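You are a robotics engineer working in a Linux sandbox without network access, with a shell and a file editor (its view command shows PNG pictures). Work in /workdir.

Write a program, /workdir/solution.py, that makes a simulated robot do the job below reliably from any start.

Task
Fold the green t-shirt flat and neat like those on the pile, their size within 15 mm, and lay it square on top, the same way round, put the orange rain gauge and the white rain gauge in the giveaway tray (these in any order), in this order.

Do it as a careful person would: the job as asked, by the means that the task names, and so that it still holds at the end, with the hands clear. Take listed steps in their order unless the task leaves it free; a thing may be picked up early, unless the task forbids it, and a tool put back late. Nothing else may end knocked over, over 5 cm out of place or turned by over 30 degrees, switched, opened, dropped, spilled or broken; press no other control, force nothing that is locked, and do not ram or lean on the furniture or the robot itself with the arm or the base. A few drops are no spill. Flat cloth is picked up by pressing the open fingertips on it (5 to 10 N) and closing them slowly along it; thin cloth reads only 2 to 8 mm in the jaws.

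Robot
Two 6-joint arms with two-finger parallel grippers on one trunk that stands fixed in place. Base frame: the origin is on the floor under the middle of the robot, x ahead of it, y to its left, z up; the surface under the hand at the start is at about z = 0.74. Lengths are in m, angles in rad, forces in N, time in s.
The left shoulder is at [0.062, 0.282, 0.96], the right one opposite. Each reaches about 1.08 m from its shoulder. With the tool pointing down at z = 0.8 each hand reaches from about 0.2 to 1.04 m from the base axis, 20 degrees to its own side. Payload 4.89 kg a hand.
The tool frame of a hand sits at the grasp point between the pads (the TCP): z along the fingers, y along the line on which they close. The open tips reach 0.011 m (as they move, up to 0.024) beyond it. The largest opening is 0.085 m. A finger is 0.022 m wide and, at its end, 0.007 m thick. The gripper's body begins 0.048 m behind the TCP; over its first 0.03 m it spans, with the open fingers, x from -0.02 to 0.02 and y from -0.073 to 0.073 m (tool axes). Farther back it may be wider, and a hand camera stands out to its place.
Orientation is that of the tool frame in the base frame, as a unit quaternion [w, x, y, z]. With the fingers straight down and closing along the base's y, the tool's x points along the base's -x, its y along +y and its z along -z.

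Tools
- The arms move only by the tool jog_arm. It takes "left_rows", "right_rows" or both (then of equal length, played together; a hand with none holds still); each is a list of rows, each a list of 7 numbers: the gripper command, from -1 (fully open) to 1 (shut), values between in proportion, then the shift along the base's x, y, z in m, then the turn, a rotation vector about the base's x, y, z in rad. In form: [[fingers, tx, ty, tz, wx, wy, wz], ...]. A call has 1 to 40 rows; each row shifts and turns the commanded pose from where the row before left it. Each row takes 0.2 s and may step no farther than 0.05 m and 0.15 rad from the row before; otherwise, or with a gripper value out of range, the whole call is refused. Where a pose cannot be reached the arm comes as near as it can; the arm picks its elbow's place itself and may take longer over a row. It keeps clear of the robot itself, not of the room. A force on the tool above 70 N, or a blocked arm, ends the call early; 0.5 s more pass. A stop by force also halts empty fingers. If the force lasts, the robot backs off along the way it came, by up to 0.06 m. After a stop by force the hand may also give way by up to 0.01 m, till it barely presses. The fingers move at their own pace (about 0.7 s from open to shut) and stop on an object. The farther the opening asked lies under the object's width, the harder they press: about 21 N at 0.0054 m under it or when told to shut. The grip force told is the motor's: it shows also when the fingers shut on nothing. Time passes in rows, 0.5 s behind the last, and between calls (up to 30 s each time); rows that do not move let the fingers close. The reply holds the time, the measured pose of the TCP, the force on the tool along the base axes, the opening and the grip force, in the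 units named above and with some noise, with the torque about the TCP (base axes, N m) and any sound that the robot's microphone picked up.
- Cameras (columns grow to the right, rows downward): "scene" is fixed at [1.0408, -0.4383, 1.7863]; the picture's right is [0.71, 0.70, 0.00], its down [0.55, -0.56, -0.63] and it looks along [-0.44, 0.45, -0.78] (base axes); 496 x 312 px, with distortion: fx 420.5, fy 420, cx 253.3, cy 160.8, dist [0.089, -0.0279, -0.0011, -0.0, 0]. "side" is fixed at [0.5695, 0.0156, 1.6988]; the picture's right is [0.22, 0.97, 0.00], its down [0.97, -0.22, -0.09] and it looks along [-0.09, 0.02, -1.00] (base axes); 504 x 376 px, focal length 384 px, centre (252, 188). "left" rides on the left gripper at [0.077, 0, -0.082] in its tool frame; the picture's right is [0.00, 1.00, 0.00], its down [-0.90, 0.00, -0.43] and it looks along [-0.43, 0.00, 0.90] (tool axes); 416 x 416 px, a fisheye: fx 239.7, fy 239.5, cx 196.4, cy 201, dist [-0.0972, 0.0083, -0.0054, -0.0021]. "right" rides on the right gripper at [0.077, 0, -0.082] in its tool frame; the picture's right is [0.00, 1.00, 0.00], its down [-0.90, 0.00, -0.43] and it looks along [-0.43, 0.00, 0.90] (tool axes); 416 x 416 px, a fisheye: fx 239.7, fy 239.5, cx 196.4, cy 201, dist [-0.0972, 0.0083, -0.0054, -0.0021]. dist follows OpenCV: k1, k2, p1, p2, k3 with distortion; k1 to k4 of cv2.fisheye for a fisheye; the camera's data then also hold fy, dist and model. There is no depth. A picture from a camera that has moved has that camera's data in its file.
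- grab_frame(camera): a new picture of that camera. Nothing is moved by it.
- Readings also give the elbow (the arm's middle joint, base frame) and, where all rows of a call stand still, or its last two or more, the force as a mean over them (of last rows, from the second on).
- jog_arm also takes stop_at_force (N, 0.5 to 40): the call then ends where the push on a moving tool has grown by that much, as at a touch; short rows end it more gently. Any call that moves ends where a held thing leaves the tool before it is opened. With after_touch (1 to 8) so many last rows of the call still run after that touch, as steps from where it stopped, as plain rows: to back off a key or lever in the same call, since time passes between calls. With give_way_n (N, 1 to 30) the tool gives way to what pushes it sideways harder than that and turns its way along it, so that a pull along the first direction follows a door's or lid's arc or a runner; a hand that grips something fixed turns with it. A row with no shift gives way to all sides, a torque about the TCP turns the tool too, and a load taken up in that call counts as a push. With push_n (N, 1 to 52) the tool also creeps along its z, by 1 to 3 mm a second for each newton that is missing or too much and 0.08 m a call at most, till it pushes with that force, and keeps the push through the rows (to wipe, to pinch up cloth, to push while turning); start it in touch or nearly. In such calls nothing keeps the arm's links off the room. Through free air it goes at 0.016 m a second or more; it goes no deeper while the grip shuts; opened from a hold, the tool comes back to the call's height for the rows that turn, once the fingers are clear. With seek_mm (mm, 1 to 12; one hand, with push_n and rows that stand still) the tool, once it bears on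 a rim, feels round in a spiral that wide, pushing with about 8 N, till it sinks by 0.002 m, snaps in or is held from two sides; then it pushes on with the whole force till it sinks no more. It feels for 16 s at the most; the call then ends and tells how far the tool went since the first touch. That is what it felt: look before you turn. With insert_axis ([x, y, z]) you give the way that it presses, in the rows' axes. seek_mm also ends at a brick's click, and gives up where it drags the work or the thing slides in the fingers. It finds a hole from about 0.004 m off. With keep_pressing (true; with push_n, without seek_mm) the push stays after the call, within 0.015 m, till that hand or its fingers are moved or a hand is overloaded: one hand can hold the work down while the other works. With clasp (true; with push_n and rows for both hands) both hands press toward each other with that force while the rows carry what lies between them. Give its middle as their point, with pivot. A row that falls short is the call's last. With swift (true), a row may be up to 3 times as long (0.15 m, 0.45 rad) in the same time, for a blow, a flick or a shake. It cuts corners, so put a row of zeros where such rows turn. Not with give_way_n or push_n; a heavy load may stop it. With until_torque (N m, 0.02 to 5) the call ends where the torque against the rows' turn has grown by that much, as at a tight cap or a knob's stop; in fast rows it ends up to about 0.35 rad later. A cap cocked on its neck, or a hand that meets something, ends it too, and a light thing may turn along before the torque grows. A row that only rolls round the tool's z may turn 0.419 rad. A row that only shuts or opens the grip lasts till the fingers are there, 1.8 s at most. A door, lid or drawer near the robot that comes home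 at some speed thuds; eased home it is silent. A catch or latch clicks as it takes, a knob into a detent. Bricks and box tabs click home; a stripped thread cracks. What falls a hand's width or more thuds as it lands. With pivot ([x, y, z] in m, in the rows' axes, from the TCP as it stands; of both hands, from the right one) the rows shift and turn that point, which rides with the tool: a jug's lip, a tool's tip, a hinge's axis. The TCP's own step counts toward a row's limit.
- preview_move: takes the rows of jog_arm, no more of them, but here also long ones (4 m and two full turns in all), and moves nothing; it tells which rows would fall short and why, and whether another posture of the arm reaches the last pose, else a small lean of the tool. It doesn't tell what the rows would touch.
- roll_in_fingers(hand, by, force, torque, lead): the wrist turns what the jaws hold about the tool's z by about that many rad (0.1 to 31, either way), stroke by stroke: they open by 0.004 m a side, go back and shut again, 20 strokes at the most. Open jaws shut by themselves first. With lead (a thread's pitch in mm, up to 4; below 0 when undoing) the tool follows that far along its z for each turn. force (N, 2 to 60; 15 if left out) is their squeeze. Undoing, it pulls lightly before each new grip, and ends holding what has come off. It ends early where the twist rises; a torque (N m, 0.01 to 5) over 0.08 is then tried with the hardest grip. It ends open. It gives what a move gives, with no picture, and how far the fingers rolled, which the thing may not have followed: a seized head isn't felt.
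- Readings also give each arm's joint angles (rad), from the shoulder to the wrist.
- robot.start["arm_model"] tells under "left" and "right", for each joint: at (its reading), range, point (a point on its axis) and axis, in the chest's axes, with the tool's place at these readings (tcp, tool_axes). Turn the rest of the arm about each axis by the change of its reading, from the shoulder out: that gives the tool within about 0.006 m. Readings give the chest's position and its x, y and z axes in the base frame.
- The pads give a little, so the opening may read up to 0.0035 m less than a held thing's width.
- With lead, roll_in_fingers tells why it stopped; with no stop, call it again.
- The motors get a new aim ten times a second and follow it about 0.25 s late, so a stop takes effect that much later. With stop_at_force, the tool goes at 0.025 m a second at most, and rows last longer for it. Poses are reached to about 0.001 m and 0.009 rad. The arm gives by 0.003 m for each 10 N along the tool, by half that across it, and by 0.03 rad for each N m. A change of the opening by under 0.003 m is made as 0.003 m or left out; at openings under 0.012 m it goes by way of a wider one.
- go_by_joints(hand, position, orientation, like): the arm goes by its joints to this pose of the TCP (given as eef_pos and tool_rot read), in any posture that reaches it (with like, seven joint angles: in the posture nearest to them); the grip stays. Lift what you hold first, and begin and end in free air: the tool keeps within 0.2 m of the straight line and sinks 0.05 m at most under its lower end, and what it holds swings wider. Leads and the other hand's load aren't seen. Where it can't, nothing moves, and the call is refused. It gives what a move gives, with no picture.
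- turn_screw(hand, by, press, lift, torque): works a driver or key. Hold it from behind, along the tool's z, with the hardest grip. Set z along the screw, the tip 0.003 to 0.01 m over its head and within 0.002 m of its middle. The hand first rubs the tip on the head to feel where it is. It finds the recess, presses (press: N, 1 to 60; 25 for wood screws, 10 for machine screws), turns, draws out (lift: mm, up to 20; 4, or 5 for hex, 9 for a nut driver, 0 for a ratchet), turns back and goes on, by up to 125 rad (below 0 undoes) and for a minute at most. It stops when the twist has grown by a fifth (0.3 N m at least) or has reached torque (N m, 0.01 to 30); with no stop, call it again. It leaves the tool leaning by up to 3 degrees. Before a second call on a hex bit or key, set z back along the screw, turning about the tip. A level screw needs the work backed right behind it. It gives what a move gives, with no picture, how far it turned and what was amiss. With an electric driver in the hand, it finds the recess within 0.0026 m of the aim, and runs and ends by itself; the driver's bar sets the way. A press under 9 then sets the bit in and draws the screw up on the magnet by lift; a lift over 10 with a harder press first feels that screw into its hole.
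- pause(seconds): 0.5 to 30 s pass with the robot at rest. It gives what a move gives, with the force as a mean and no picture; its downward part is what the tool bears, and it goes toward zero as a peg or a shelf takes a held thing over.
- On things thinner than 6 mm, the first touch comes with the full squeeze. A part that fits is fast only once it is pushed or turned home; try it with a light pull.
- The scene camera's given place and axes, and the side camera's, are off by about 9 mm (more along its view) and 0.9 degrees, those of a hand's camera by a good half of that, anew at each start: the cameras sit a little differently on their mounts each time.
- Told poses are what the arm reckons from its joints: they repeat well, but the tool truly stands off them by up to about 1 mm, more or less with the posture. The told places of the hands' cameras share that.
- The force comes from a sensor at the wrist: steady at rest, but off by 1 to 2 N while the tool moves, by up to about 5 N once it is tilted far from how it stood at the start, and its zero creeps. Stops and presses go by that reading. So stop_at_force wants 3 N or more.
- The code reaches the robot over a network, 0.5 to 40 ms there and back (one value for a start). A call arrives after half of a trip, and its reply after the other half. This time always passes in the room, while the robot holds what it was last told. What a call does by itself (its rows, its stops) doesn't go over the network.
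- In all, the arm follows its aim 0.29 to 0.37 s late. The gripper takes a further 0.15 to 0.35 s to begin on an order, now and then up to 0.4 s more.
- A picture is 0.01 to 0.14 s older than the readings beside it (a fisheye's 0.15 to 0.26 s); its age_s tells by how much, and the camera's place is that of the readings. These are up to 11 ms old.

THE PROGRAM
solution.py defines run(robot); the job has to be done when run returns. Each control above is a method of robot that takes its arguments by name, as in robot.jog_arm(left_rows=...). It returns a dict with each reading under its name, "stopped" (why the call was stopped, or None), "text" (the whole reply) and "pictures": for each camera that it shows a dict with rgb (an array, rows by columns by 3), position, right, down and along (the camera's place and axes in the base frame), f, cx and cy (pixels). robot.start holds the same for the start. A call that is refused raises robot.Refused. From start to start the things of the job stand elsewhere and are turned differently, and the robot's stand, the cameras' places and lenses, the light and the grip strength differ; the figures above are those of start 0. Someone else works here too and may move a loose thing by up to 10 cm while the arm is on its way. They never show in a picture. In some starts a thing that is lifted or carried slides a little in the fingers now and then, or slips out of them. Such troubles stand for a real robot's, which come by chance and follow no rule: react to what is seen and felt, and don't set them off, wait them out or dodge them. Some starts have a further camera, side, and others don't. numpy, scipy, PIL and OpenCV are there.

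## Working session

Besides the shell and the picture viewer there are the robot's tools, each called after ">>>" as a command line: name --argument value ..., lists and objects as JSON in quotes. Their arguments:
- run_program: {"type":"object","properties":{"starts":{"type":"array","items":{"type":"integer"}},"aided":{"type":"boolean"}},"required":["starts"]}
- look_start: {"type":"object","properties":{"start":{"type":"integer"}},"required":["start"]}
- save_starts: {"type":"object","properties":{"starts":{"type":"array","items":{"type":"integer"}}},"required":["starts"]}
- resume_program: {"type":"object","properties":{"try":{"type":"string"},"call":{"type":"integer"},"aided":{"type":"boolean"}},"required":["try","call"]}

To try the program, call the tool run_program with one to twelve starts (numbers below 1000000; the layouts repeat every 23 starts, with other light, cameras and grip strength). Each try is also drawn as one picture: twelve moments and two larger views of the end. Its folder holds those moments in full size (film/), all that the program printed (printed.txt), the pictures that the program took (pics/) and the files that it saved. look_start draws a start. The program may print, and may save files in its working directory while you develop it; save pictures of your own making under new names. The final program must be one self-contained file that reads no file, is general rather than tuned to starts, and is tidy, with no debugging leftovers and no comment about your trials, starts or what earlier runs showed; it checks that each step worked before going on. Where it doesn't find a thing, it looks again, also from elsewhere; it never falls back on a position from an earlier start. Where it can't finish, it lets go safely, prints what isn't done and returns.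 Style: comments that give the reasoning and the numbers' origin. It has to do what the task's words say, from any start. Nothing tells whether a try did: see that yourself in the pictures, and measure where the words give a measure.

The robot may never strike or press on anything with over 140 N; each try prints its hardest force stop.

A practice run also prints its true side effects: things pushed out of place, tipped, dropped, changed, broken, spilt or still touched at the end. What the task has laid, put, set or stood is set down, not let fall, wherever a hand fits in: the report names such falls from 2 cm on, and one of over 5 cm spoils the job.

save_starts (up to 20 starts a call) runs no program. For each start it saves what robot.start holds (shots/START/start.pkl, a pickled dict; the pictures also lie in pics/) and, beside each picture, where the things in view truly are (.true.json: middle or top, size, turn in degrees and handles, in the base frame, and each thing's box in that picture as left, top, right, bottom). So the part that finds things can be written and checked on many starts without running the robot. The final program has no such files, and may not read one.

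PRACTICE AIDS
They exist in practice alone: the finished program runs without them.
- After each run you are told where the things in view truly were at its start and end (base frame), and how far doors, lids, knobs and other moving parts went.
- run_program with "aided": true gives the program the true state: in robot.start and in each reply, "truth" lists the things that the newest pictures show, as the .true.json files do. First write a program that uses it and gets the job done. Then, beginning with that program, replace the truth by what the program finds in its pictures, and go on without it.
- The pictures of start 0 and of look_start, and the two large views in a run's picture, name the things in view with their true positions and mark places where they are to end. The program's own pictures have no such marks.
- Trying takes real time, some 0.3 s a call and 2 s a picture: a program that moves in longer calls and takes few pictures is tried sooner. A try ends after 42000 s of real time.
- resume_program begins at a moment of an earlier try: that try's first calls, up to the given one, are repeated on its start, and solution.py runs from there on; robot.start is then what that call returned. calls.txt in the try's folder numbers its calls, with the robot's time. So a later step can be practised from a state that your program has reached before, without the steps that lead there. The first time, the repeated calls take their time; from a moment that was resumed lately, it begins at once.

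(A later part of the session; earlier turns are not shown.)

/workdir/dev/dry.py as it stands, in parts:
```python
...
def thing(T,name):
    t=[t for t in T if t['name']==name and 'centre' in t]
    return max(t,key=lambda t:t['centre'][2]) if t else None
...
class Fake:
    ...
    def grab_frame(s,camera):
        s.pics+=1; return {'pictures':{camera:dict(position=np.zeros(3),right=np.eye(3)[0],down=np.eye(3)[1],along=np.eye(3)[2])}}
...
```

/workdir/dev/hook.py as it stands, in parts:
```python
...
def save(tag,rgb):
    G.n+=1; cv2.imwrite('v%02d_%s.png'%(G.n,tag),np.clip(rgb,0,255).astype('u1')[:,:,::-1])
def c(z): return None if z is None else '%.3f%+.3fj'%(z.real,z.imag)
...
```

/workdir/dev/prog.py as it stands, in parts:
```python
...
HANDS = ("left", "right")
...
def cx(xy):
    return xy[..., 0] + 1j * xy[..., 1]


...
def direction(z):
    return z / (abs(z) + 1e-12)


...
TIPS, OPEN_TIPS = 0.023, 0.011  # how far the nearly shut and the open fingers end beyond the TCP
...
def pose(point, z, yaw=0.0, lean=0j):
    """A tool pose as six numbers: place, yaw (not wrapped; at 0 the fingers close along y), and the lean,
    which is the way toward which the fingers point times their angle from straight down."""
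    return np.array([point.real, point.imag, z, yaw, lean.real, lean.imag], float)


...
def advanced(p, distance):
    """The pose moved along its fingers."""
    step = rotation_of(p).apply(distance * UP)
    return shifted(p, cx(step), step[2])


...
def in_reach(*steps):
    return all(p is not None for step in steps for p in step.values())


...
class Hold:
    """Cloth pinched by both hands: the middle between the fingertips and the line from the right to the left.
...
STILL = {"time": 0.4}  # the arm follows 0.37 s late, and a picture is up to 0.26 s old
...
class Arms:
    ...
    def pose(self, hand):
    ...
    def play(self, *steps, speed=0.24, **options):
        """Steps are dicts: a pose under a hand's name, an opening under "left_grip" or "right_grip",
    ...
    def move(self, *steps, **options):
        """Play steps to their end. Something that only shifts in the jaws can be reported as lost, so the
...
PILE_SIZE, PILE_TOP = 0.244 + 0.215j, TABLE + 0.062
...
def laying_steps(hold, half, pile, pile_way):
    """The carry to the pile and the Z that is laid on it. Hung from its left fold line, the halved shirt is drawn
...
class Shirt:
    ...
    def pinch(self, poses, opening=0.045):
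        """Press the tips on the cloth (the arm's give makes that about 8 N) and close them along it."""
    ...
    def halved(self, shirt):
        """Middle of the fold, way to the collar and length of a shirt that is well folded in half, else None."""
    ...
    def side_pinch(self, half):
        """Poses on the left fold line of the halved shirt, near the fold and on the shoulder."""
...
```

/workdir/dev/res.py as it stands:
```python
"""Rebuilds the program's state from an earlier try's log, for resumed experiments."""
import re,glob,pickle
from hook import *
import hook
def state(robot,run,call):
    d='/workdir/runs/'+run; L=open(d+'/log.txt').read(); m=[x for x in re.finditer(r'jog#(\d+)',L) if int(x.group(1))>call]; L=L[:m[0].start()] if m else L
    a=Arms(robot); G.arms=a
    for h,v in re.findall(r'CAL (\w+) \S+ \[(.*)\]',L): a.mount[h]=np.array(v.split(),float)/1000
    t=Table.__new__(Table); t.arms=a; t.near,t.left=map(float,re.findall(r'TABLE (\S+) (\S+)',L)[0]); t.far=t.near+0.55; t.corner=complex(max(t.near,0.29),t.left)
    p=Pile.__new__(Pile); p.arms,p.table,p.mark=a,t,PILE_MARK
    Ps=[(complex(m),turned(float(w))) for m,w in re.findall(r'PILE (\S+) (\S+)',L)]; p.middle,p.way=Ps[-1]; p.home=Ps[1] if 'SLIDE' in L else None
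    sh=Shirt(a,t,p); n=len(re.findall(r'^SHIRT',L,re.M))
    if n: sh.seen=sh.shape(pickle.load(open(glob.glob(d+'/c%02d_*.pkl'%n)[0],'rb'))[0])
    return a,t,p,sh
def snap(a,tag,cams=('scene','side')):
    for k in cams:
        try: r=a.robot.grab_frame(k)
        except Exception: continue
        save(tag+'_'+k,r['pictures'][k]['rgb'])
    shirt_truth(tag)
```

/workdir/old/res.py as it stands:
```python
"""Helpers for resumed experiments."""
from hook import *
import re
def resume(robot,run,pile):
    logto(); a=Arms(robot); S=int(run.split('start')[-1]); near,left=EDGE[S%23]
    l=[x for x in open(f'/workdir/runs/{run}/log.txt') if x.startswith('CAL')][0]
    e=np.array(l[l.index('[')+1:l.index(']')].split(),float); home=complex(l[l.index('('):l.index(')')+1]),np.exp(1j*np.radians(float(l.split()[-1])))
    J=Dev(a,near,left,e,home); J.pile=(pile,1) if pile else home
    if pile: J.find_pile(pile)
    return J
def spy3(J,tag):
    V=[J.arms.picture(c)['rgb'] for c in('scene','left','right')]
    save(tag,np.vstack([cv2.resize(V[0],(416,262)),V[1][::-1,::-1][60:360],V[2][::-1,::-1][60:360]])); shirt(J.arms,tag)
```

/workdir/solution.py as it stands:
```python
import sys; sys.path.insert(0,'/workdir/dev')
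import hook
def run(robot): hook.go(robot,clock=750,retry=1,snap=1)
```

```bash
cd /workdir && cat tmp/h1.py tmp/seq.py tmp/mont.py; ls runs/030_start104 runs/030_start111 runs/030_start102 | grep -E "^v|^runs|^hang"
```

```text
import sys,glob,re,json,cv2,numpy as np
ims=[]
for s in sys.argv[2].split(','):
    d='runs/%s_start%s'%(sys.argv[1],s); L=open(d+'/log.txt').read()
    for f in sorted(glob.glob(d+'/hang*'))[:2]:
        n=int(re.search(r'hang(\d+)',f).group(1)); k=f.split('_')[-1][:-4]
        m=[x for x in re.finditer(r'jog#(\d+) \S+ lay_on_pile L \[(.*?)\].*?R \[(.*?)\]',L) if int(x.group(1))<=n][-1]
        P=(np.array(m.group(2).split(),float)+np.array(m.group(3).split(),float))/2-[0,0,0.18]
        c=json.load(open(d+'/pics/000_%s.json'%k)); v=P-c['position']; z=v@c['along']; u=c['cx']+c['f']*(v@c['right'])/z; w=c['cy']+c['f']*(v@c['down'])/z; r=c['f']*0.27/z
        im=cv2.warpAffine(cv2.imread(f),np.array([[160/r,0,160-u*160/r],[0,160/r,160-w*160/r]]),(320,320),flags=cv2.INTER_CUBIC); cv2.putText(im,'%s %s %d'%(s,k,n),(3,14),0,0.5,(0,0,255),1); ims.append(im)
while len(ims)%5: ims.append(ims[0]*0)
cv2.imwrite('tmp/m.png',np.vstack([np.hstack(ims[i:i+5]) for i in range(0,len(ims),5)]))
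"""seq.py run starts [keys] : cropped views in order, one block per start"""
import sys,glob,pickle,cv2,numpy as np; sys.path[:0]=['/workdir/tmp','/workdir/dev']
from mont import mont
run=sys.argv[1]; cols=int(sys.argv[3]) if len(sys.argv)>3 else 6; F=[]
for s in sys.argv[2].split(','):
    fs=[f for f in sorted(glob.glob(f'/workdir/runs/{run}_start{s}/v*.png')) if 'look' not in f and 'oblique' not in f and 'none' not in f]
    if len(sys.argv)>4: fs=eval('fs[%s]'%sys.argv[4])
    for f in fs:
        im=cv2.imread(f)
        if im.shape[1]>500: im=im[90:490,70:640]
        im=im.copy(); cv2.putText(im,s+':'+f.split('/')[-1][1:-4],(5,25),0,0.9,(0,0,255),2); F.append(im)
    F+=[np.zeros((10,500,3),'u1')]*(-len(F)%cols)
mont(F,'/workdir/tmp/m.png',cols,1980//cols)
import sys,cv2,numpy as np,glob,os
def mont(files,out,cols=3,S=620):
    ims=[]
    for f in files:
        im=cv2.imread(f) if isinstance(f,str) else f
        k=min(S/im.shape[1],S/im.shape[0]); im=cv2.resize(im,None,fx=k,fy=k,interpolation=cv2.INTER_CUBIC if k>1 else cv2.INTER_AREA)
        if isinstance(f,str): cv2.putText(im,os.path.basename(f)[:-4],(3,14),0,0.5,(0,0,255),1)
        ims.append(im)
    rows=[]
    for i in range(0,len(ims),cols):
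        H=max(m.shape[0] for m in ims[i:i+cols]); r=np.zeros((H,S*cols,3),np.uint8)
        for j,m in enumerate(ims[i:i+cols]): r[:m.shape[0],j*S:j*S+m.shape[1]]=m[:,:S]
        rows.append(r)
    cv2.imwrite(out,np.vstack(rows))
if __name__=='__main__':
    mont(sys.argv[3:],'/workdir/tmp/m.png',int(sys.argv[1]),int(sys.argv[2]))
runs/030_start102:
hang129_scene.png
hang130_side.png
hang208_scene.png
hang209_side.png
v01_look.png
v02_halve.png
v03_lay_by_diagonal.png
v04_lay_by_diagonal.png
v05_halve.png
v06_halve.png
v07_halve.png
v08_lay_on_pile.png
v09_laid.png
v10_oblique.png
v11_none.png
v12_halve.png
v13_halve.png
v14_lay_by_diagonal.png
v15_lay_by_diagonal.png
v16_halve.png
v17_halve.png
v18_halve.png
v19_lay_on_pile.png
v20_laid.png
v21_oblique.png
v22_home.png
runs/030_start104:
hang254_scene.png
hang255_side.png
v01_look.png
v02_look.png
v03_halve.png
v04_lay_by_diagonal.png
v05_lay_by_diagonal.png
v06_halve.png
v07_halve.png
v08_halve.png
v09_lay_by_diagonal.png
v10_lay_by_diagonal.png
v11_lay_by_diagonal.png
v12_lay_by_diagonal.png
v13_lay_by_diagonal.png
v14_lay_by_diagonal.png
v15_lay_by_diagonal.png
v16_lay_by_diagonal.png
v17_halve.png
v18_lay_by_diagonal.png
v19_lay_by_diagonal.png
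v20_lay_by_diagonal.png
v21_lay_by_diagonal.png
v22_lay_by_diagonal.png
v23_lay_by_diagonal.png
v24_halve.png
v25_halve.png
v26_halve.png
v27_lay_on_pile.png
v28_laid.png
v29_oblique.png
v30_home.png
runs/030_start111:
hang182_scene.png
hang183_side.png
hang327_scene.png
hang328_side.png
v01_look.png
v02_halve.png
v03_lay_by_diagonal.png
v04_lay_by_diagonal.png
v05_lay_by_diagonal.png
v06_halve.png
v07_lay_by_diagonal.png
v08_lay_by_diagonal.png
v09_halve.png
v10_halve.png
v11_halve.png
v12_lay_on_pile.png
v13_laid.png
v14_oblique.png
v15_none.png
v16_halve.png
v17_halve.png
v18_lay_by_diagonal.png
v19_lay_by_diagonal.png
v20_halve.png
v21_lay_by_diagonal.png
v22_lay_by_diagonal.png
v23_lay_by_diagonal.png
v24_lay_by_diagonal.png
v25_lay_by_diagonal.png
v26_lay_by_diagonal.png
v27_halve.png
v28_halve.png
v29_halve.png
v30_lay_on_pile.png
v31_laid.png
v32_oblique.png
v33_home.png
```

```bash
cd /workdir && python tmp/mont.py 4 480 runs/030_start97/v*laid.png runs/030_start98/v*laid.png runs/030_start102/v*laid.png runs/030_start104/v*laid.png runs/030_start109/v*laid.png runs/030_start111/v*laid.png && cp tmp/m.png tmp/m1.png && python tmp/mont.py 4 490 runs/030_start97/v*oblique.png runs/030_start98/v*oblique.png runs/030_start102/v*oblique.png runs/030_start104/v*oblique.png runs/030_start109/v*oblique.png runs/030_start111/v*oblique.png && cp tmp/m.png tmp/m2.png
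```

```text
(no output)
```

View /workdir/tmp/m1.png

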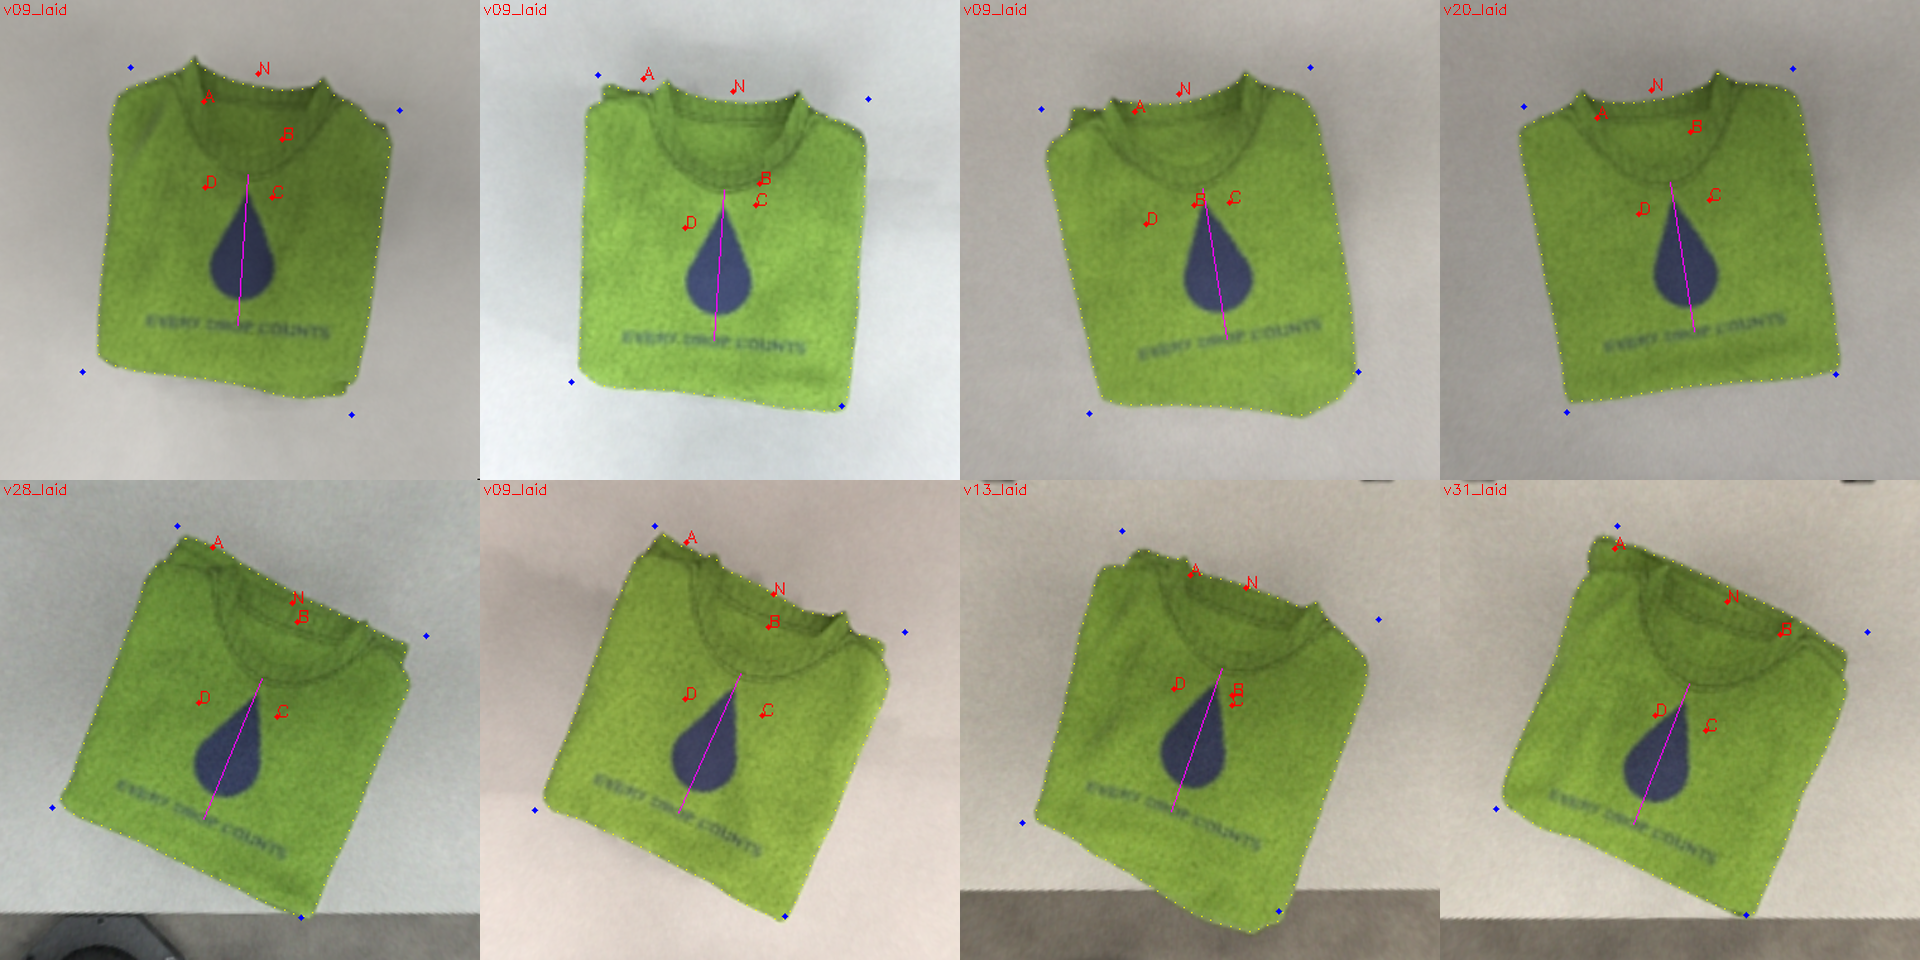

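View /workdir/tmp/m2.png

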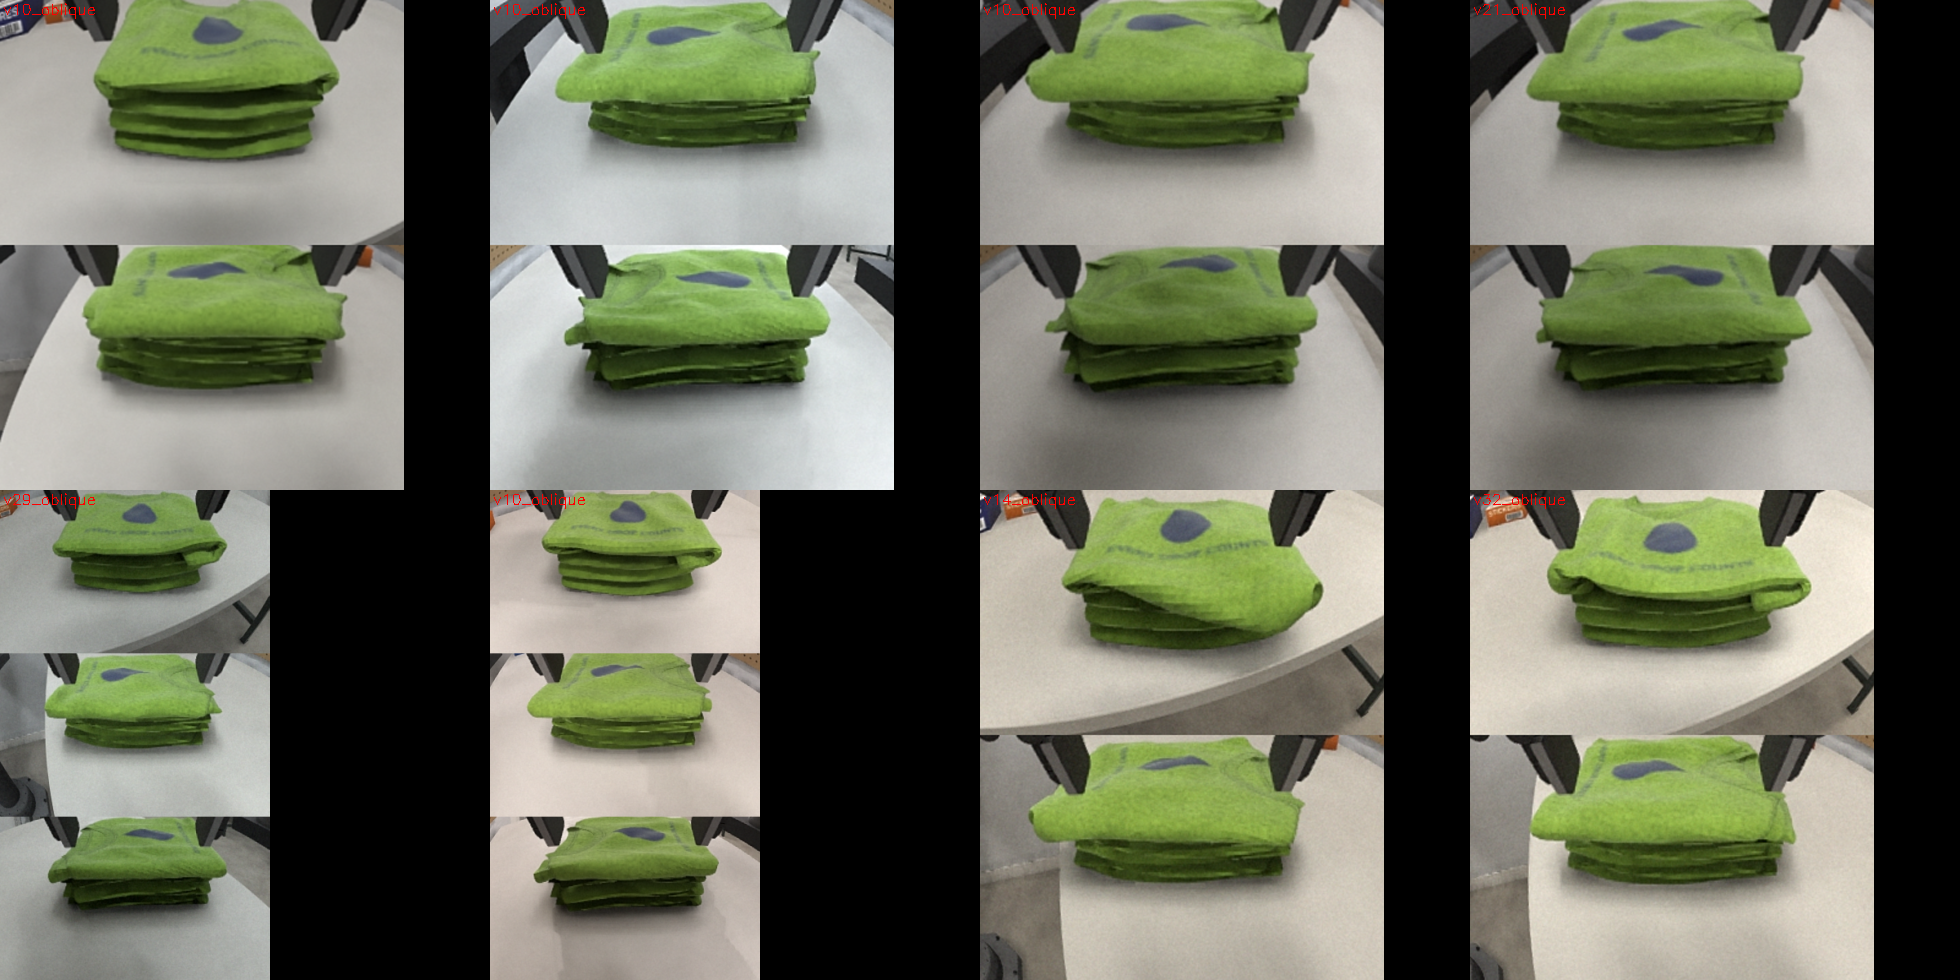

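```bash
cd /workdir && sed -i 's/\[:2\]:/[:4]:/' tmp/h1.py && python tmp/h1.py 030 97,98,102,104,109,111
```

```text
(no output)
```

View /workdir/tmp/m.png

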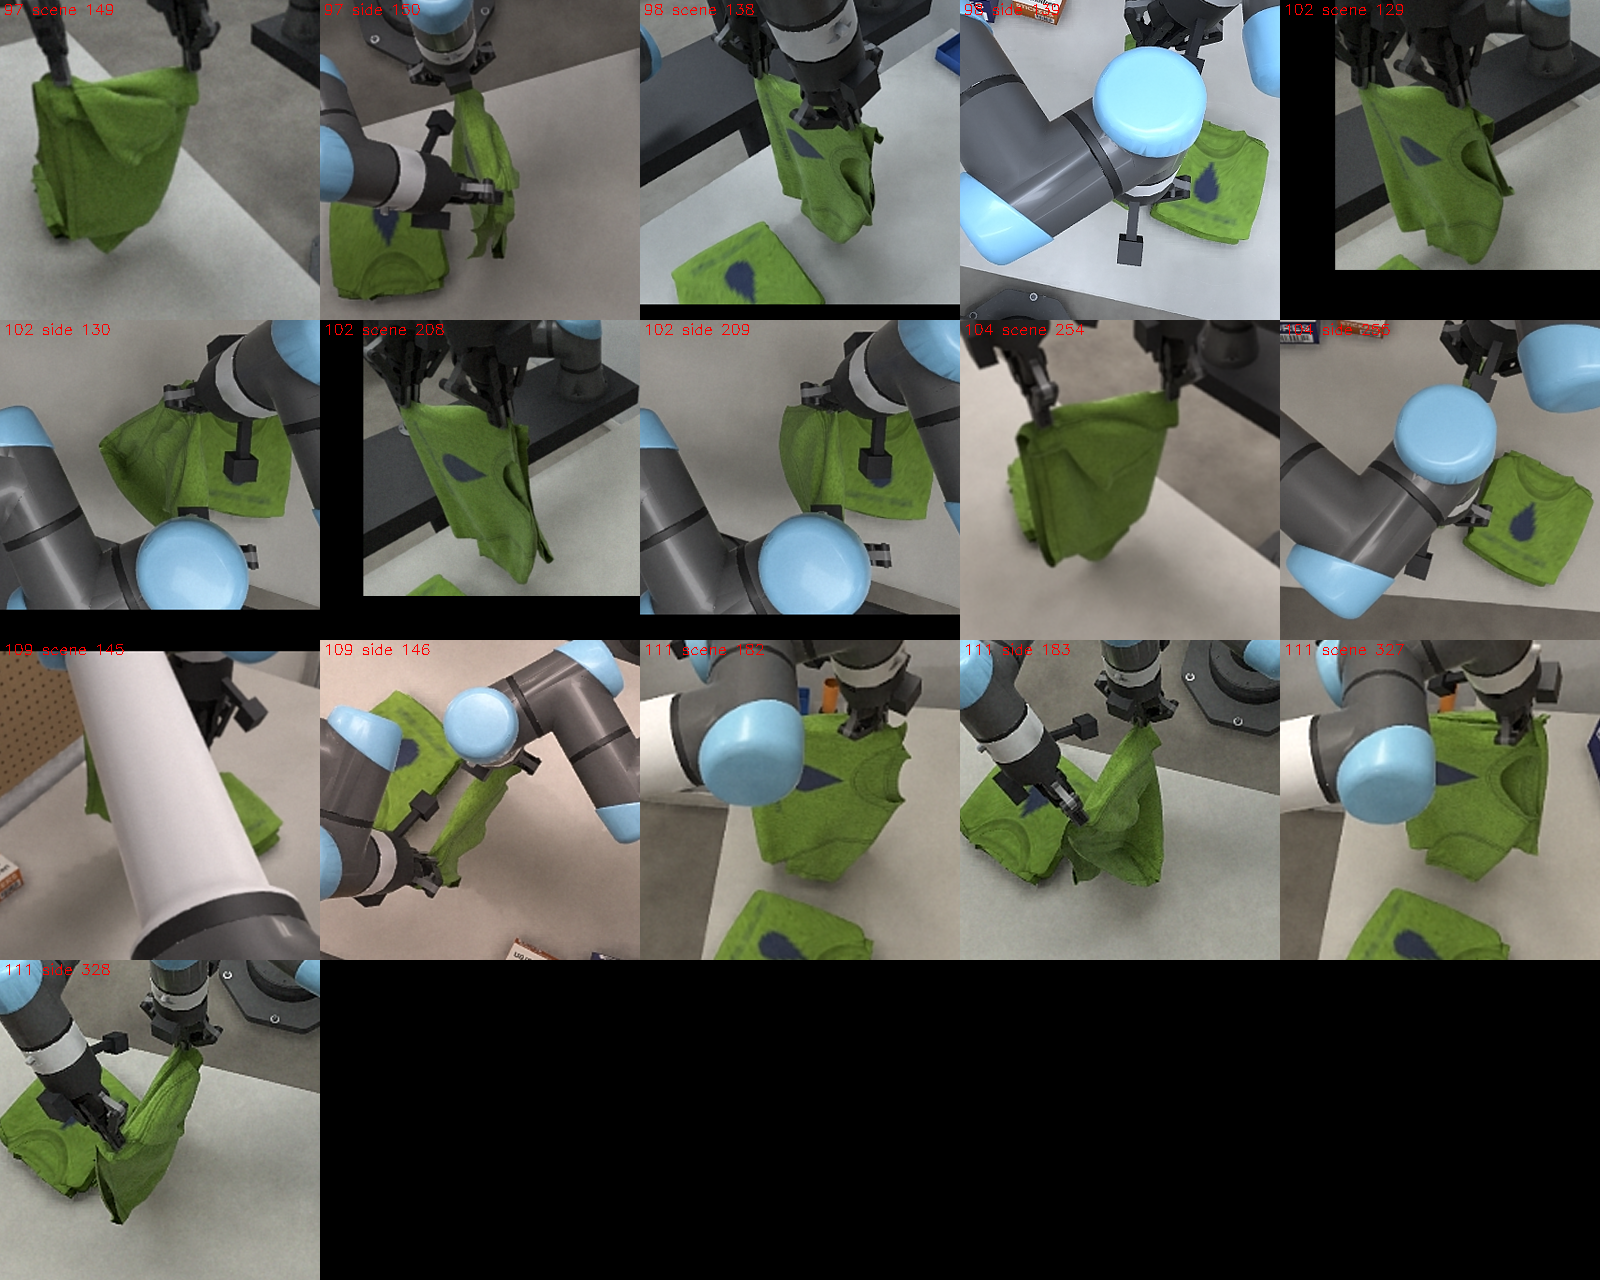

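```bash
cd /workdir && python tmp/seq.py 030 104 6; grep -nE "jog#(12[0-9]|13[0-4]) " runs/030_start102/log.txt | cut -c1-200; grep -nE "lay_on_pile" runs/030_start111/log.txt | grep jog | tail -22| cut -c1-200
```

```text
107:  jog#121 t=178.9 lay_on_pile>fetch_pile>push_to>travel L [0.5   0.642 1.04 ] 0.0304 R [ 0.491 -0.457  0.755] 0.0851 F 1 1  
108:  jog#122 t=180.6 lay_on_pile>fetch_pile>push_to L [0.5   0.642 1.04 ] 0.0304 R [ 0.442 -0.355  0.754] 0.0851 F 1 2  
109:  jog#123 t=182.2 lay_on_pile>fetch_pile>push_to L [0.5   0.642 1.04 ] 0.0304 R [ 0.444 -0.383  0.93 ] 0.0851 F 1 0  
110:  jog#124 t=184.3 lay_on_pile>fetch_pile>push_to>locate>picture>view>travel L [0.5   0.642 1.04 ] 0.0304 R [ 0.5  -0.24  1.06] 0.0851 F 1 1  
112:  jog#126 t=186.2 lay_on_pile>look>view>travel L [0.5   0.642 1.04 ] 0.0304 R [0.528 0.058 1.13 ] 0.0851 F 1 0  
115:  jog#128 t=191.2 lay_on_pile>pinch>travel L [0.623 0.165 0.768] 0.0044 R [ 0.63  -0.022  0.769] 0.0044 F 6 9  
116:  jog#129 t=196.0 lay_on_pile L [ 0.258 -0.08   1.118] 0.0039 R [ 0.438 -0.022  1.163] 0.0039 F 3 3  
117:  jog#132 t=202.1 lay_on_pile L [ 0.33  -0.15   0.841] 0.0039 R [ 0.522 -0.118  0.844] 0.0039 F 4 1  
118:  jog#133 t=204.2 lay_on_pile>release L [ 0.328 -0.126  0.914] 0.0299 R [ 0.52  -0.1    0.924] 0.0299 F 3 0  
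119:  jog#134 t=206.4 lay_on_pile>travel L [0.5   0.64  1.041] 0.0299 R [ 0.52  -0.101  0.924] 0.0299 F 1 0  
290:  jog#304 t=565.7 lay_on_pile>fetch_pile>push_to>travel L [0.75  0.421 1.04 ] 0.0304 R [ 0.968 -0.821  0.768] 0.0000 F 0 1  
291:  jog#305 t=567.5 lay_on_pile>fetch_pile>push_to L [0.75 0.42 1.04] 0.0304 R [ 0.927 -0.724  0.765] 0.0000 F 1 3  
292:  jog#306 t=569.1 lay_on_pile>fetch_pile>push_to L [0.751 0.42  1.04 ] 0.0304 R [ 0.933 -0.75   0.929] 0.0000 F 0 2  
293:  jog#307 t=571.1 lay_on_pile>fetch_pile>push_to>locate>picture>view>travel L [0.751 0.42  1.04 ] 0.0304 R [ 0.899 -0.603  1.059] 0.0851 F 1 1  
295:  jog#309 t=573.6 lay_on_pile>fetch_pile>push_to>travel L [0.75  0.421 1.041] 0.0304 R [ 0.93  -0.742  0.767] 0.0000 F 1 1  
296:  jog#310 t=575.2 lay_on_pile>fetch_pile>push_to L [0.75 0.42 1.04] 0.0304 R [ 0.888 -0.638  0.766] 0.0000 F 1 1  
297:  jog#311 t=576.9 lay_on_pile>fetch_pile>push_to L [0.75 0.42 1.04] 0.0304 R [ 0.893 -0.665  0.929] 0.0000 F 0 1  
298:  jog#312 t=579.0 lay_on_pile>fetch_pile>push_to>locate>picture>view>travel L [0.75 0.42 1.04] 0.0304 R [ 0.883 -0.523  1.06 ] 0.0851 F 1 1  
300:  jog#314 t=581.5 lay_on_pile>fetch_pile>push_to>travel L [0.75  0.421 1.04 ] 0.0304 R [ 0.893 -0.656  0.754] 0.0851 F 0 0  
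301:  jog#315 t=583.5 lay_on_pile>fetch_pile>push_to L [0.75 0.42 1.04] 0.0304 R [ 0.847 -0.509  0.753] 0.0851 F 0 2  
302:  jog#316 t=585.3 lay_on_pile>fetch_pile>push_to L [0.75 0.42 1.04] 0.0304 R [ 0.85  -0.538  0.931] 0.0851 F 1 1  
303:  jog#317 t=587.3 lay_on_pile>fetch_pile>push_to>locate>picture>view>travel L [0.75 0.42 1.04] 0.0304 R [ 0.869 -0.398  1.059] 0.0851 F 0 1  
305:  jog#319 t=589.6 lay_on_pile>fetch_pile>push_to>travel L [0.75  0.421 1.041] 0.0304 R [ 0.822 -0.534  0.754] 0.0851 F 1 1  
306:  jog#320 t=591.6 lay_on_pile>fetch_pile>push_to L [0.75  0.421 1.04 ] 0.0304 R [ 0.782 -0.371  0.754] 0.0851 F 0 2  
307:  jog#321 t=593.2 lay_on_pile>fetch_pile>push_to L [0.75 0.42 1.04] 0.0304 R [ 0.771 -0.398  0.93 ] 0.0851 F 0 1  
308:  jog#322 t=594.9 lay_on_pile>fetch_pile>push_to>locate>picture>view>travel L [0.75  0.421 1.04 ] 0.0304 R [ 0.88  -0.272  1.061] 0.0851 F 1 0  
310:  jog#324 t=596.9 lay_on_pile>look>view>travel L [0.75 0.42 1.04] 0.0304 R [0.779 0.056 1.122] 0.0851 F 1 1  
313:  jog#326 t=604.8 lay_on_pile>pinch>travel L [0.93  0.186 0.769] 0.0059 R [ 0.93 -0.01  0.77] 0.0048 F 7 6  
314:  jog#327 t=609.2 lay_on_pile L [ 0.752 -0.039  1.118] 0.0040 R [ 0.93  -0.085  1.159] 0.0040 F 2 2  
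315:  jog#330 t=615.1 lay_on_pile L [ 0.78  -0.134  0.844] 0.0040 R [ 0.954 -0.206  0.846] 0.0040 F 3 2  
316:  jog#331 t=617.1 lay_on_pile>release L [ 0.786 -0.117  0.924] 0.0299 R [ 0.949 -0.198  0.93 ] 0.0299 F 2 2  
317:  jog#332 t=619.1 lay_on_pile>travel L [0.75  0.421 1.04 ] 0.0299 R [ 0.949 -0.197  0.93 ] 0.0299 F 1 2  
```

View /workdir/tmp/m.png

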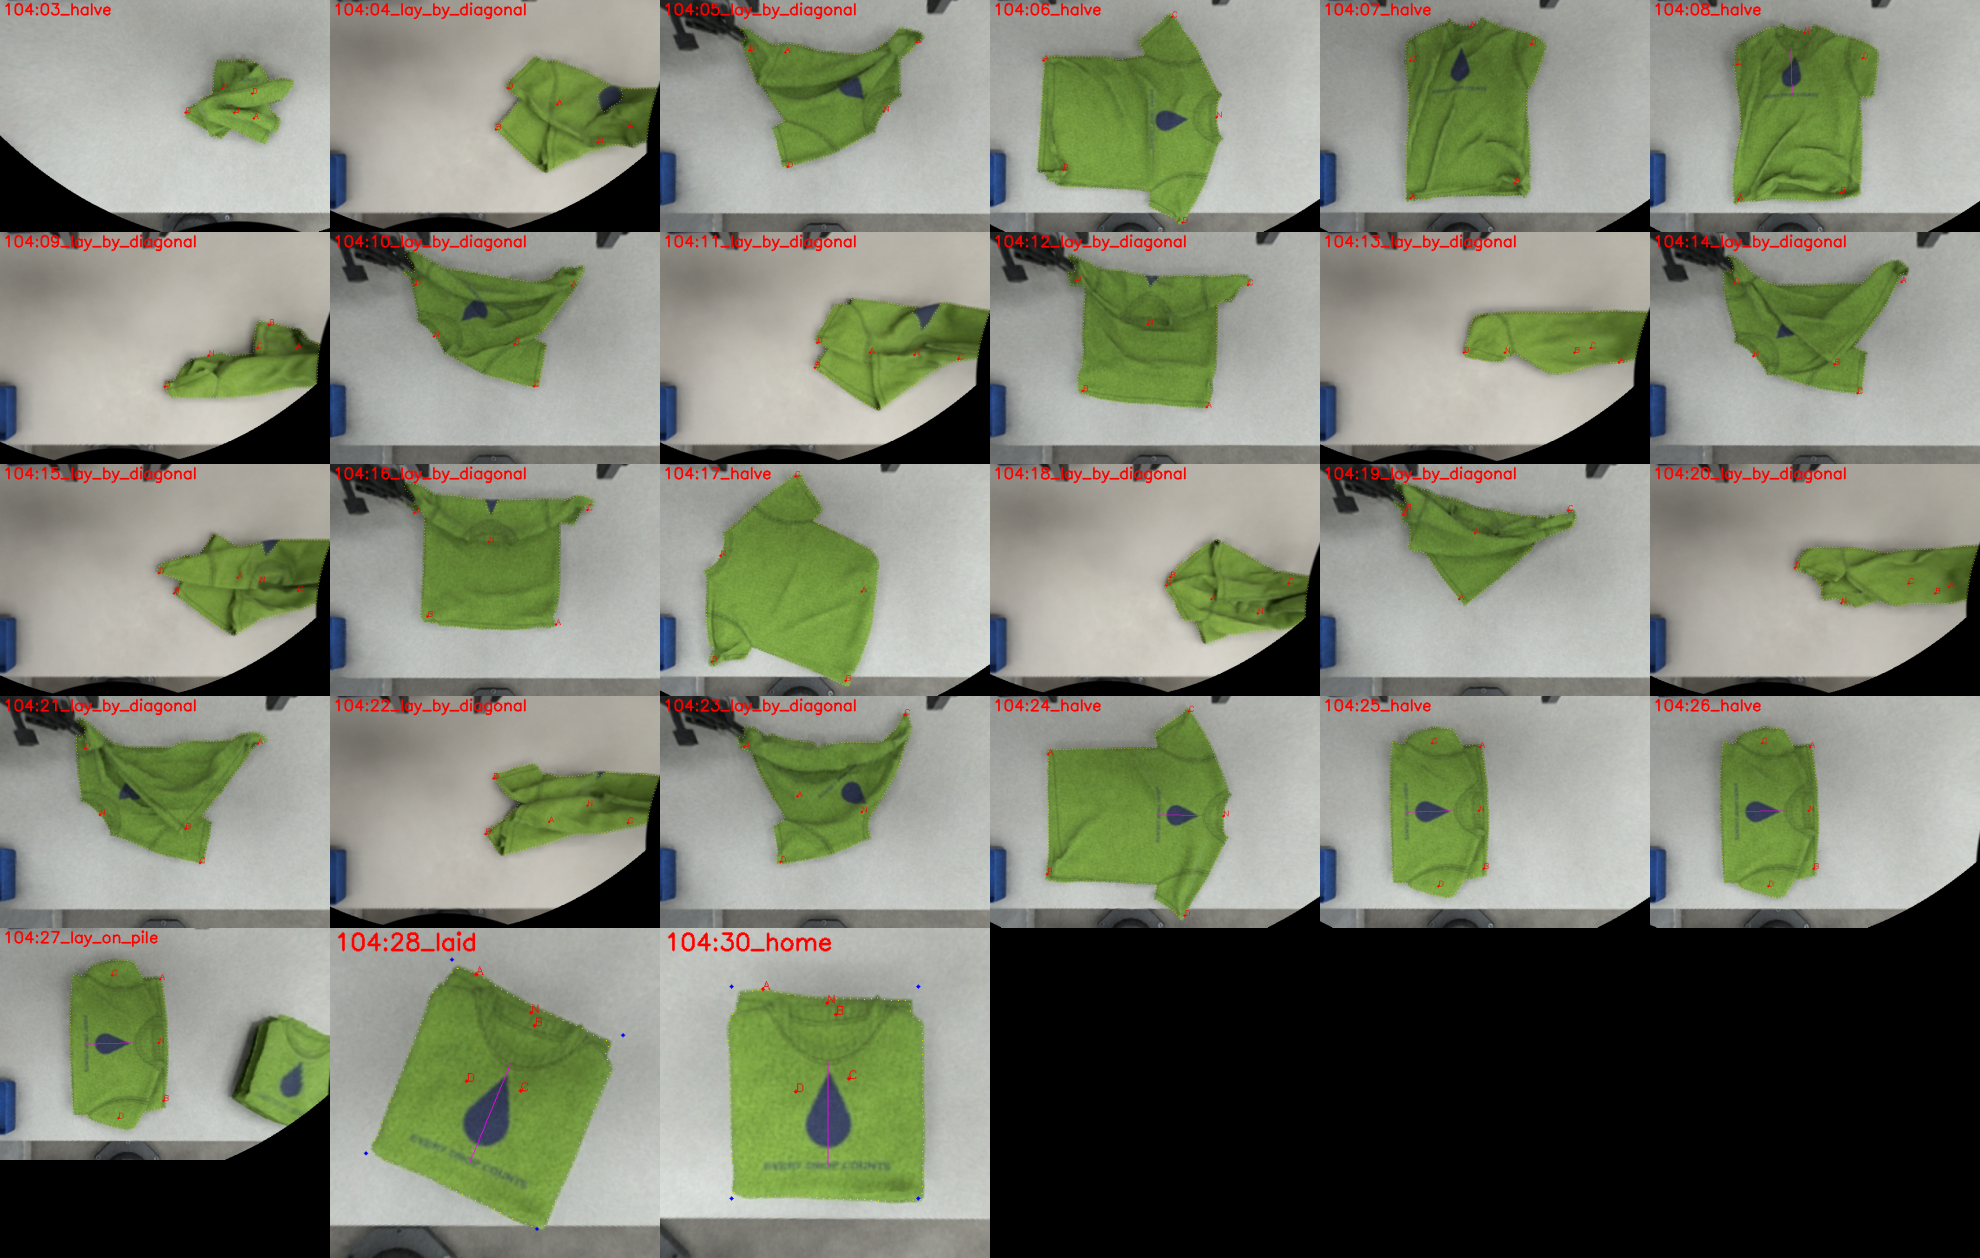

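```bash
cd /workdir && sed -n 126,130p runs/030_start102/calls.txt | cut -c1-150; cat > dev/x31.py <<'EOF'
from res import *
import prog
OPT=dict(run='030_start102',call=127)
def rel(a,tag,cams=('side',)):
    for k in cams:
        r=a.robot.grab_frame(k); save(tag+'_'+k,r['pictures'][k]['rgb'])
    t=thing('green t-shirt'); l,r=(advanced(a.pose(h),TIPS) for h in HANDS); u=direction(cx(r-l))
    if t: print('REL',tag,'span %.3f'%np.linalg.norm((r-l)[:3]),*['%s %s %.3f'%(n,c((complex(*q[:2])-cx(l))/u),q[2]-l[2]) for n,q in zip('ABDCN',t['own_corners']+[t['neck']])],sep=' | ')
def f(robot):
    a,t,p,sh=state(robot,OPT['run'],OPT['call']); half=sh.halved(sh.seen); poses=sh.side_pinch(half)
    hold=Hold(sh.pinch(poses,0.04)); carry,lay=laying_steps(hold,half,p.middle,p.way)
    a.move(*carry,STILL,speed=0.3,swift=True); rel(a,'hang',('scene','side'))
    a.move({'time':1.5,'left':a.pose('left')}); rel(a,'wait',('scene','side'))
    fold,way,length=half; own=(hold.line+0.008*direction(hold.line))/way; mid=p.middle+p.way*(0.2j-0.05)
    def at(tilt,more=0,h=0.33):
        line=p.way*(own.real-more)
        return hold.at(mid,line*np.cos(tilt),PILE_TOP+h,abs(line)*np.sin(tilt)-own.imag)
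    for tag,q in (('t35',at(0.35)),('t20',at(0.2)),('t55',at(0.55)),('t20',at(0.2)),('t0',at(0.0)),('t20',at(0.2)),('s8',at(0.2,0.008)),('s-8',at(0.2,-0.008))):
        if in_reach(q): a.play(q,{'time':0.6},speed=0.1); rel(a,tag,('scene','side'))
        else: print('no',tag)
EOF
printf "import sys; sys.path.insert(0,'/workdir/dev')\nimport hook,x31\ndef run(robot): hook.go(robot,x31.f)\n" > solution.py; python -c "
import sys; sys.path.insert(0,'dev'); import x31"
```

```text
126 186.2 s jog_arm
127 186.2 s grab_frame
128 191.2 s jog_arm
129 196.0 s jog_arm
130 196.0 s grab_frame
```

>>> resume_program --try "030_start102" --call 127 --aided true

```text
start 102: the program ran to its end; ended at 212 s after 31 calls; force stops 0; side effects: show pile was pushed out of place; show tee is still touched; picture: runs/031_start102/film.png
truly, at the start (base frame, m): green t-shirt middle [0.453, 0.086, 0.766], its own corners (two of the hem, then the upper outer ends) [[0.405, 0.051, 0.746], [0.419, 0.102, 0.742], [0.47, 0.056, 0.741], [0.416, 0.228, 0.747]], the middle of its top edge [0.482, 0.133, 0.742], 20% lying open; orange rain gauge middle [0.525, 0.214, 0.788], turned -180.0 degrees; giveaway tray top [0.353, 0.317, 0.744], turned -111.0 degrees; white rain gauge middle [0.644, 0.336, 0.788], turned -29.0 degrees; brochure box middle [0.845, 0.57, 0.785], turned -86.0 degrees; sticker box middle [0.845, 0.35, 0.765], turned -97.0 degrees; giveaway tray middle [0.353, 0.317, 0.76], turned -111.0 degrees; folded green t-shirt middle [0.469, -0.315, 0.792], turned -69.0 degrees; folded green t-shirt middle [0.472, -0.309, 0.771], turned -68.0 degrees
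truly, at the end (base frame, m): green t-shirt middle [0.392, -0.049, 0.998], its own corners (two of the hem, then the upper outer ends) [[0.493, -0.02, 1.096], [0.439, 0.011, 0.858], [0.465, -0.06, 0.78], [0.415, -0.005, 1.018]], the middle of its top edge [0.504, -0.051, 1.065], 12% lying open; orange rain gauge middle [0.596, 0.746, 0.788], turned -180.0 degrees; giveaway tray top [0.376, 0.728, 0.744], turned -90.0 degrees; white rain gauge middle [0.522, 0.747, 0.788], turned -29.0 degrees; folded green t-shirt middle [0.454, -0.238, 0.792], turned -81.0 degrees; folded green t-shirt middle [0.461, -0.226, 0.771], turned -80.0 degrees
```

```bash
cd /workdir; grep -E "REL|no |CRASH|Error" runs/031_start102/log.txt | cut -c1-220; python tmp/mont.py 5 396 runs/031_start102/v*_side.png runs/031_start102/v*_scene.png
```

```text
REL | hang | span 0.195 | A 0.219+0.007j -0.014 | B 0.174+0.060j -0.248 | D 0.180-0.017j -0.329 | C 0.146+0.032j -0.092 | N 0.227-0.019j -0.045
REL | wait | span 0.195 | A 0.220+0.006j -0.014 | B 0.174+0.057j -0.249 | D 0.181-0.027j -0.329 | C 0.146+0.030j -0.093 | N 0.227-0.020j -0.045
REL | t35 | span 0.197 | A 0.217+0.010j 0.016 | B 0.196+0.052j -0.224 | D 0.204-0.000j -0.301 | C 0.148+0.037j -0.065 | N 0.227-0.013j -0.015
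REL | t20 | span 0.197 | A 0.222+0.010j -0.014 | B 0.174+0.049j -0.251 | D 0.184-0.022j -0.329 | C 0.148+0.035j -0.091 | N 0.229-0.020j -0.044
REL | t55 | span 0.196 | A 0.203+0.015j 0.052 | B 0.210+0.048j -0.192 | D 0.213+0.012j -0.265 | C 0.134+0.040j -0.032 | N 0.216-0.009j 0.020
REL | t20 | span 0.199 | A 0.223+0.009j -0.011 | B 0.173+0.046j -0.250 | D 0.188-0.027j -0.327 | C 0.151+0.037j -0.089 | N 0.231-0.022j -0.042
REL | t0 | span 0.196 | A 0.217+0.011j -0.055 | B 0.138+0.051j -0.282 | D 0.122-0.032j -0.357 | C 0.130+0.029j -0.126 | N 0.217-0.024j -0.086
REL | t20 | span 0.196 | A 0.219+0.011j -0.014 | B 0.169+0.052j -0.251 | D 0.183-0.025j -0.329 | C 0.147+0.036j -0.092 | N 0.227-0.021j -0.045
REL | s8 | span 0.203 | A 0.225+0.011j -0.014 | B 0.174+0.050j -0.252 | D 0.183-0.021j -0.329 | C 0.151+0.035j -0.092 | N 0.231-0.020j -0.046
REL | s-8 | span 0.191 | A 0.215+0.009j -0.015 | B 0.166+0.048j -0.253 | D 0.181-0.025j -0.331 | C 0.140+0.036j -0.093 | N 0.221-0.023j -0.046
```

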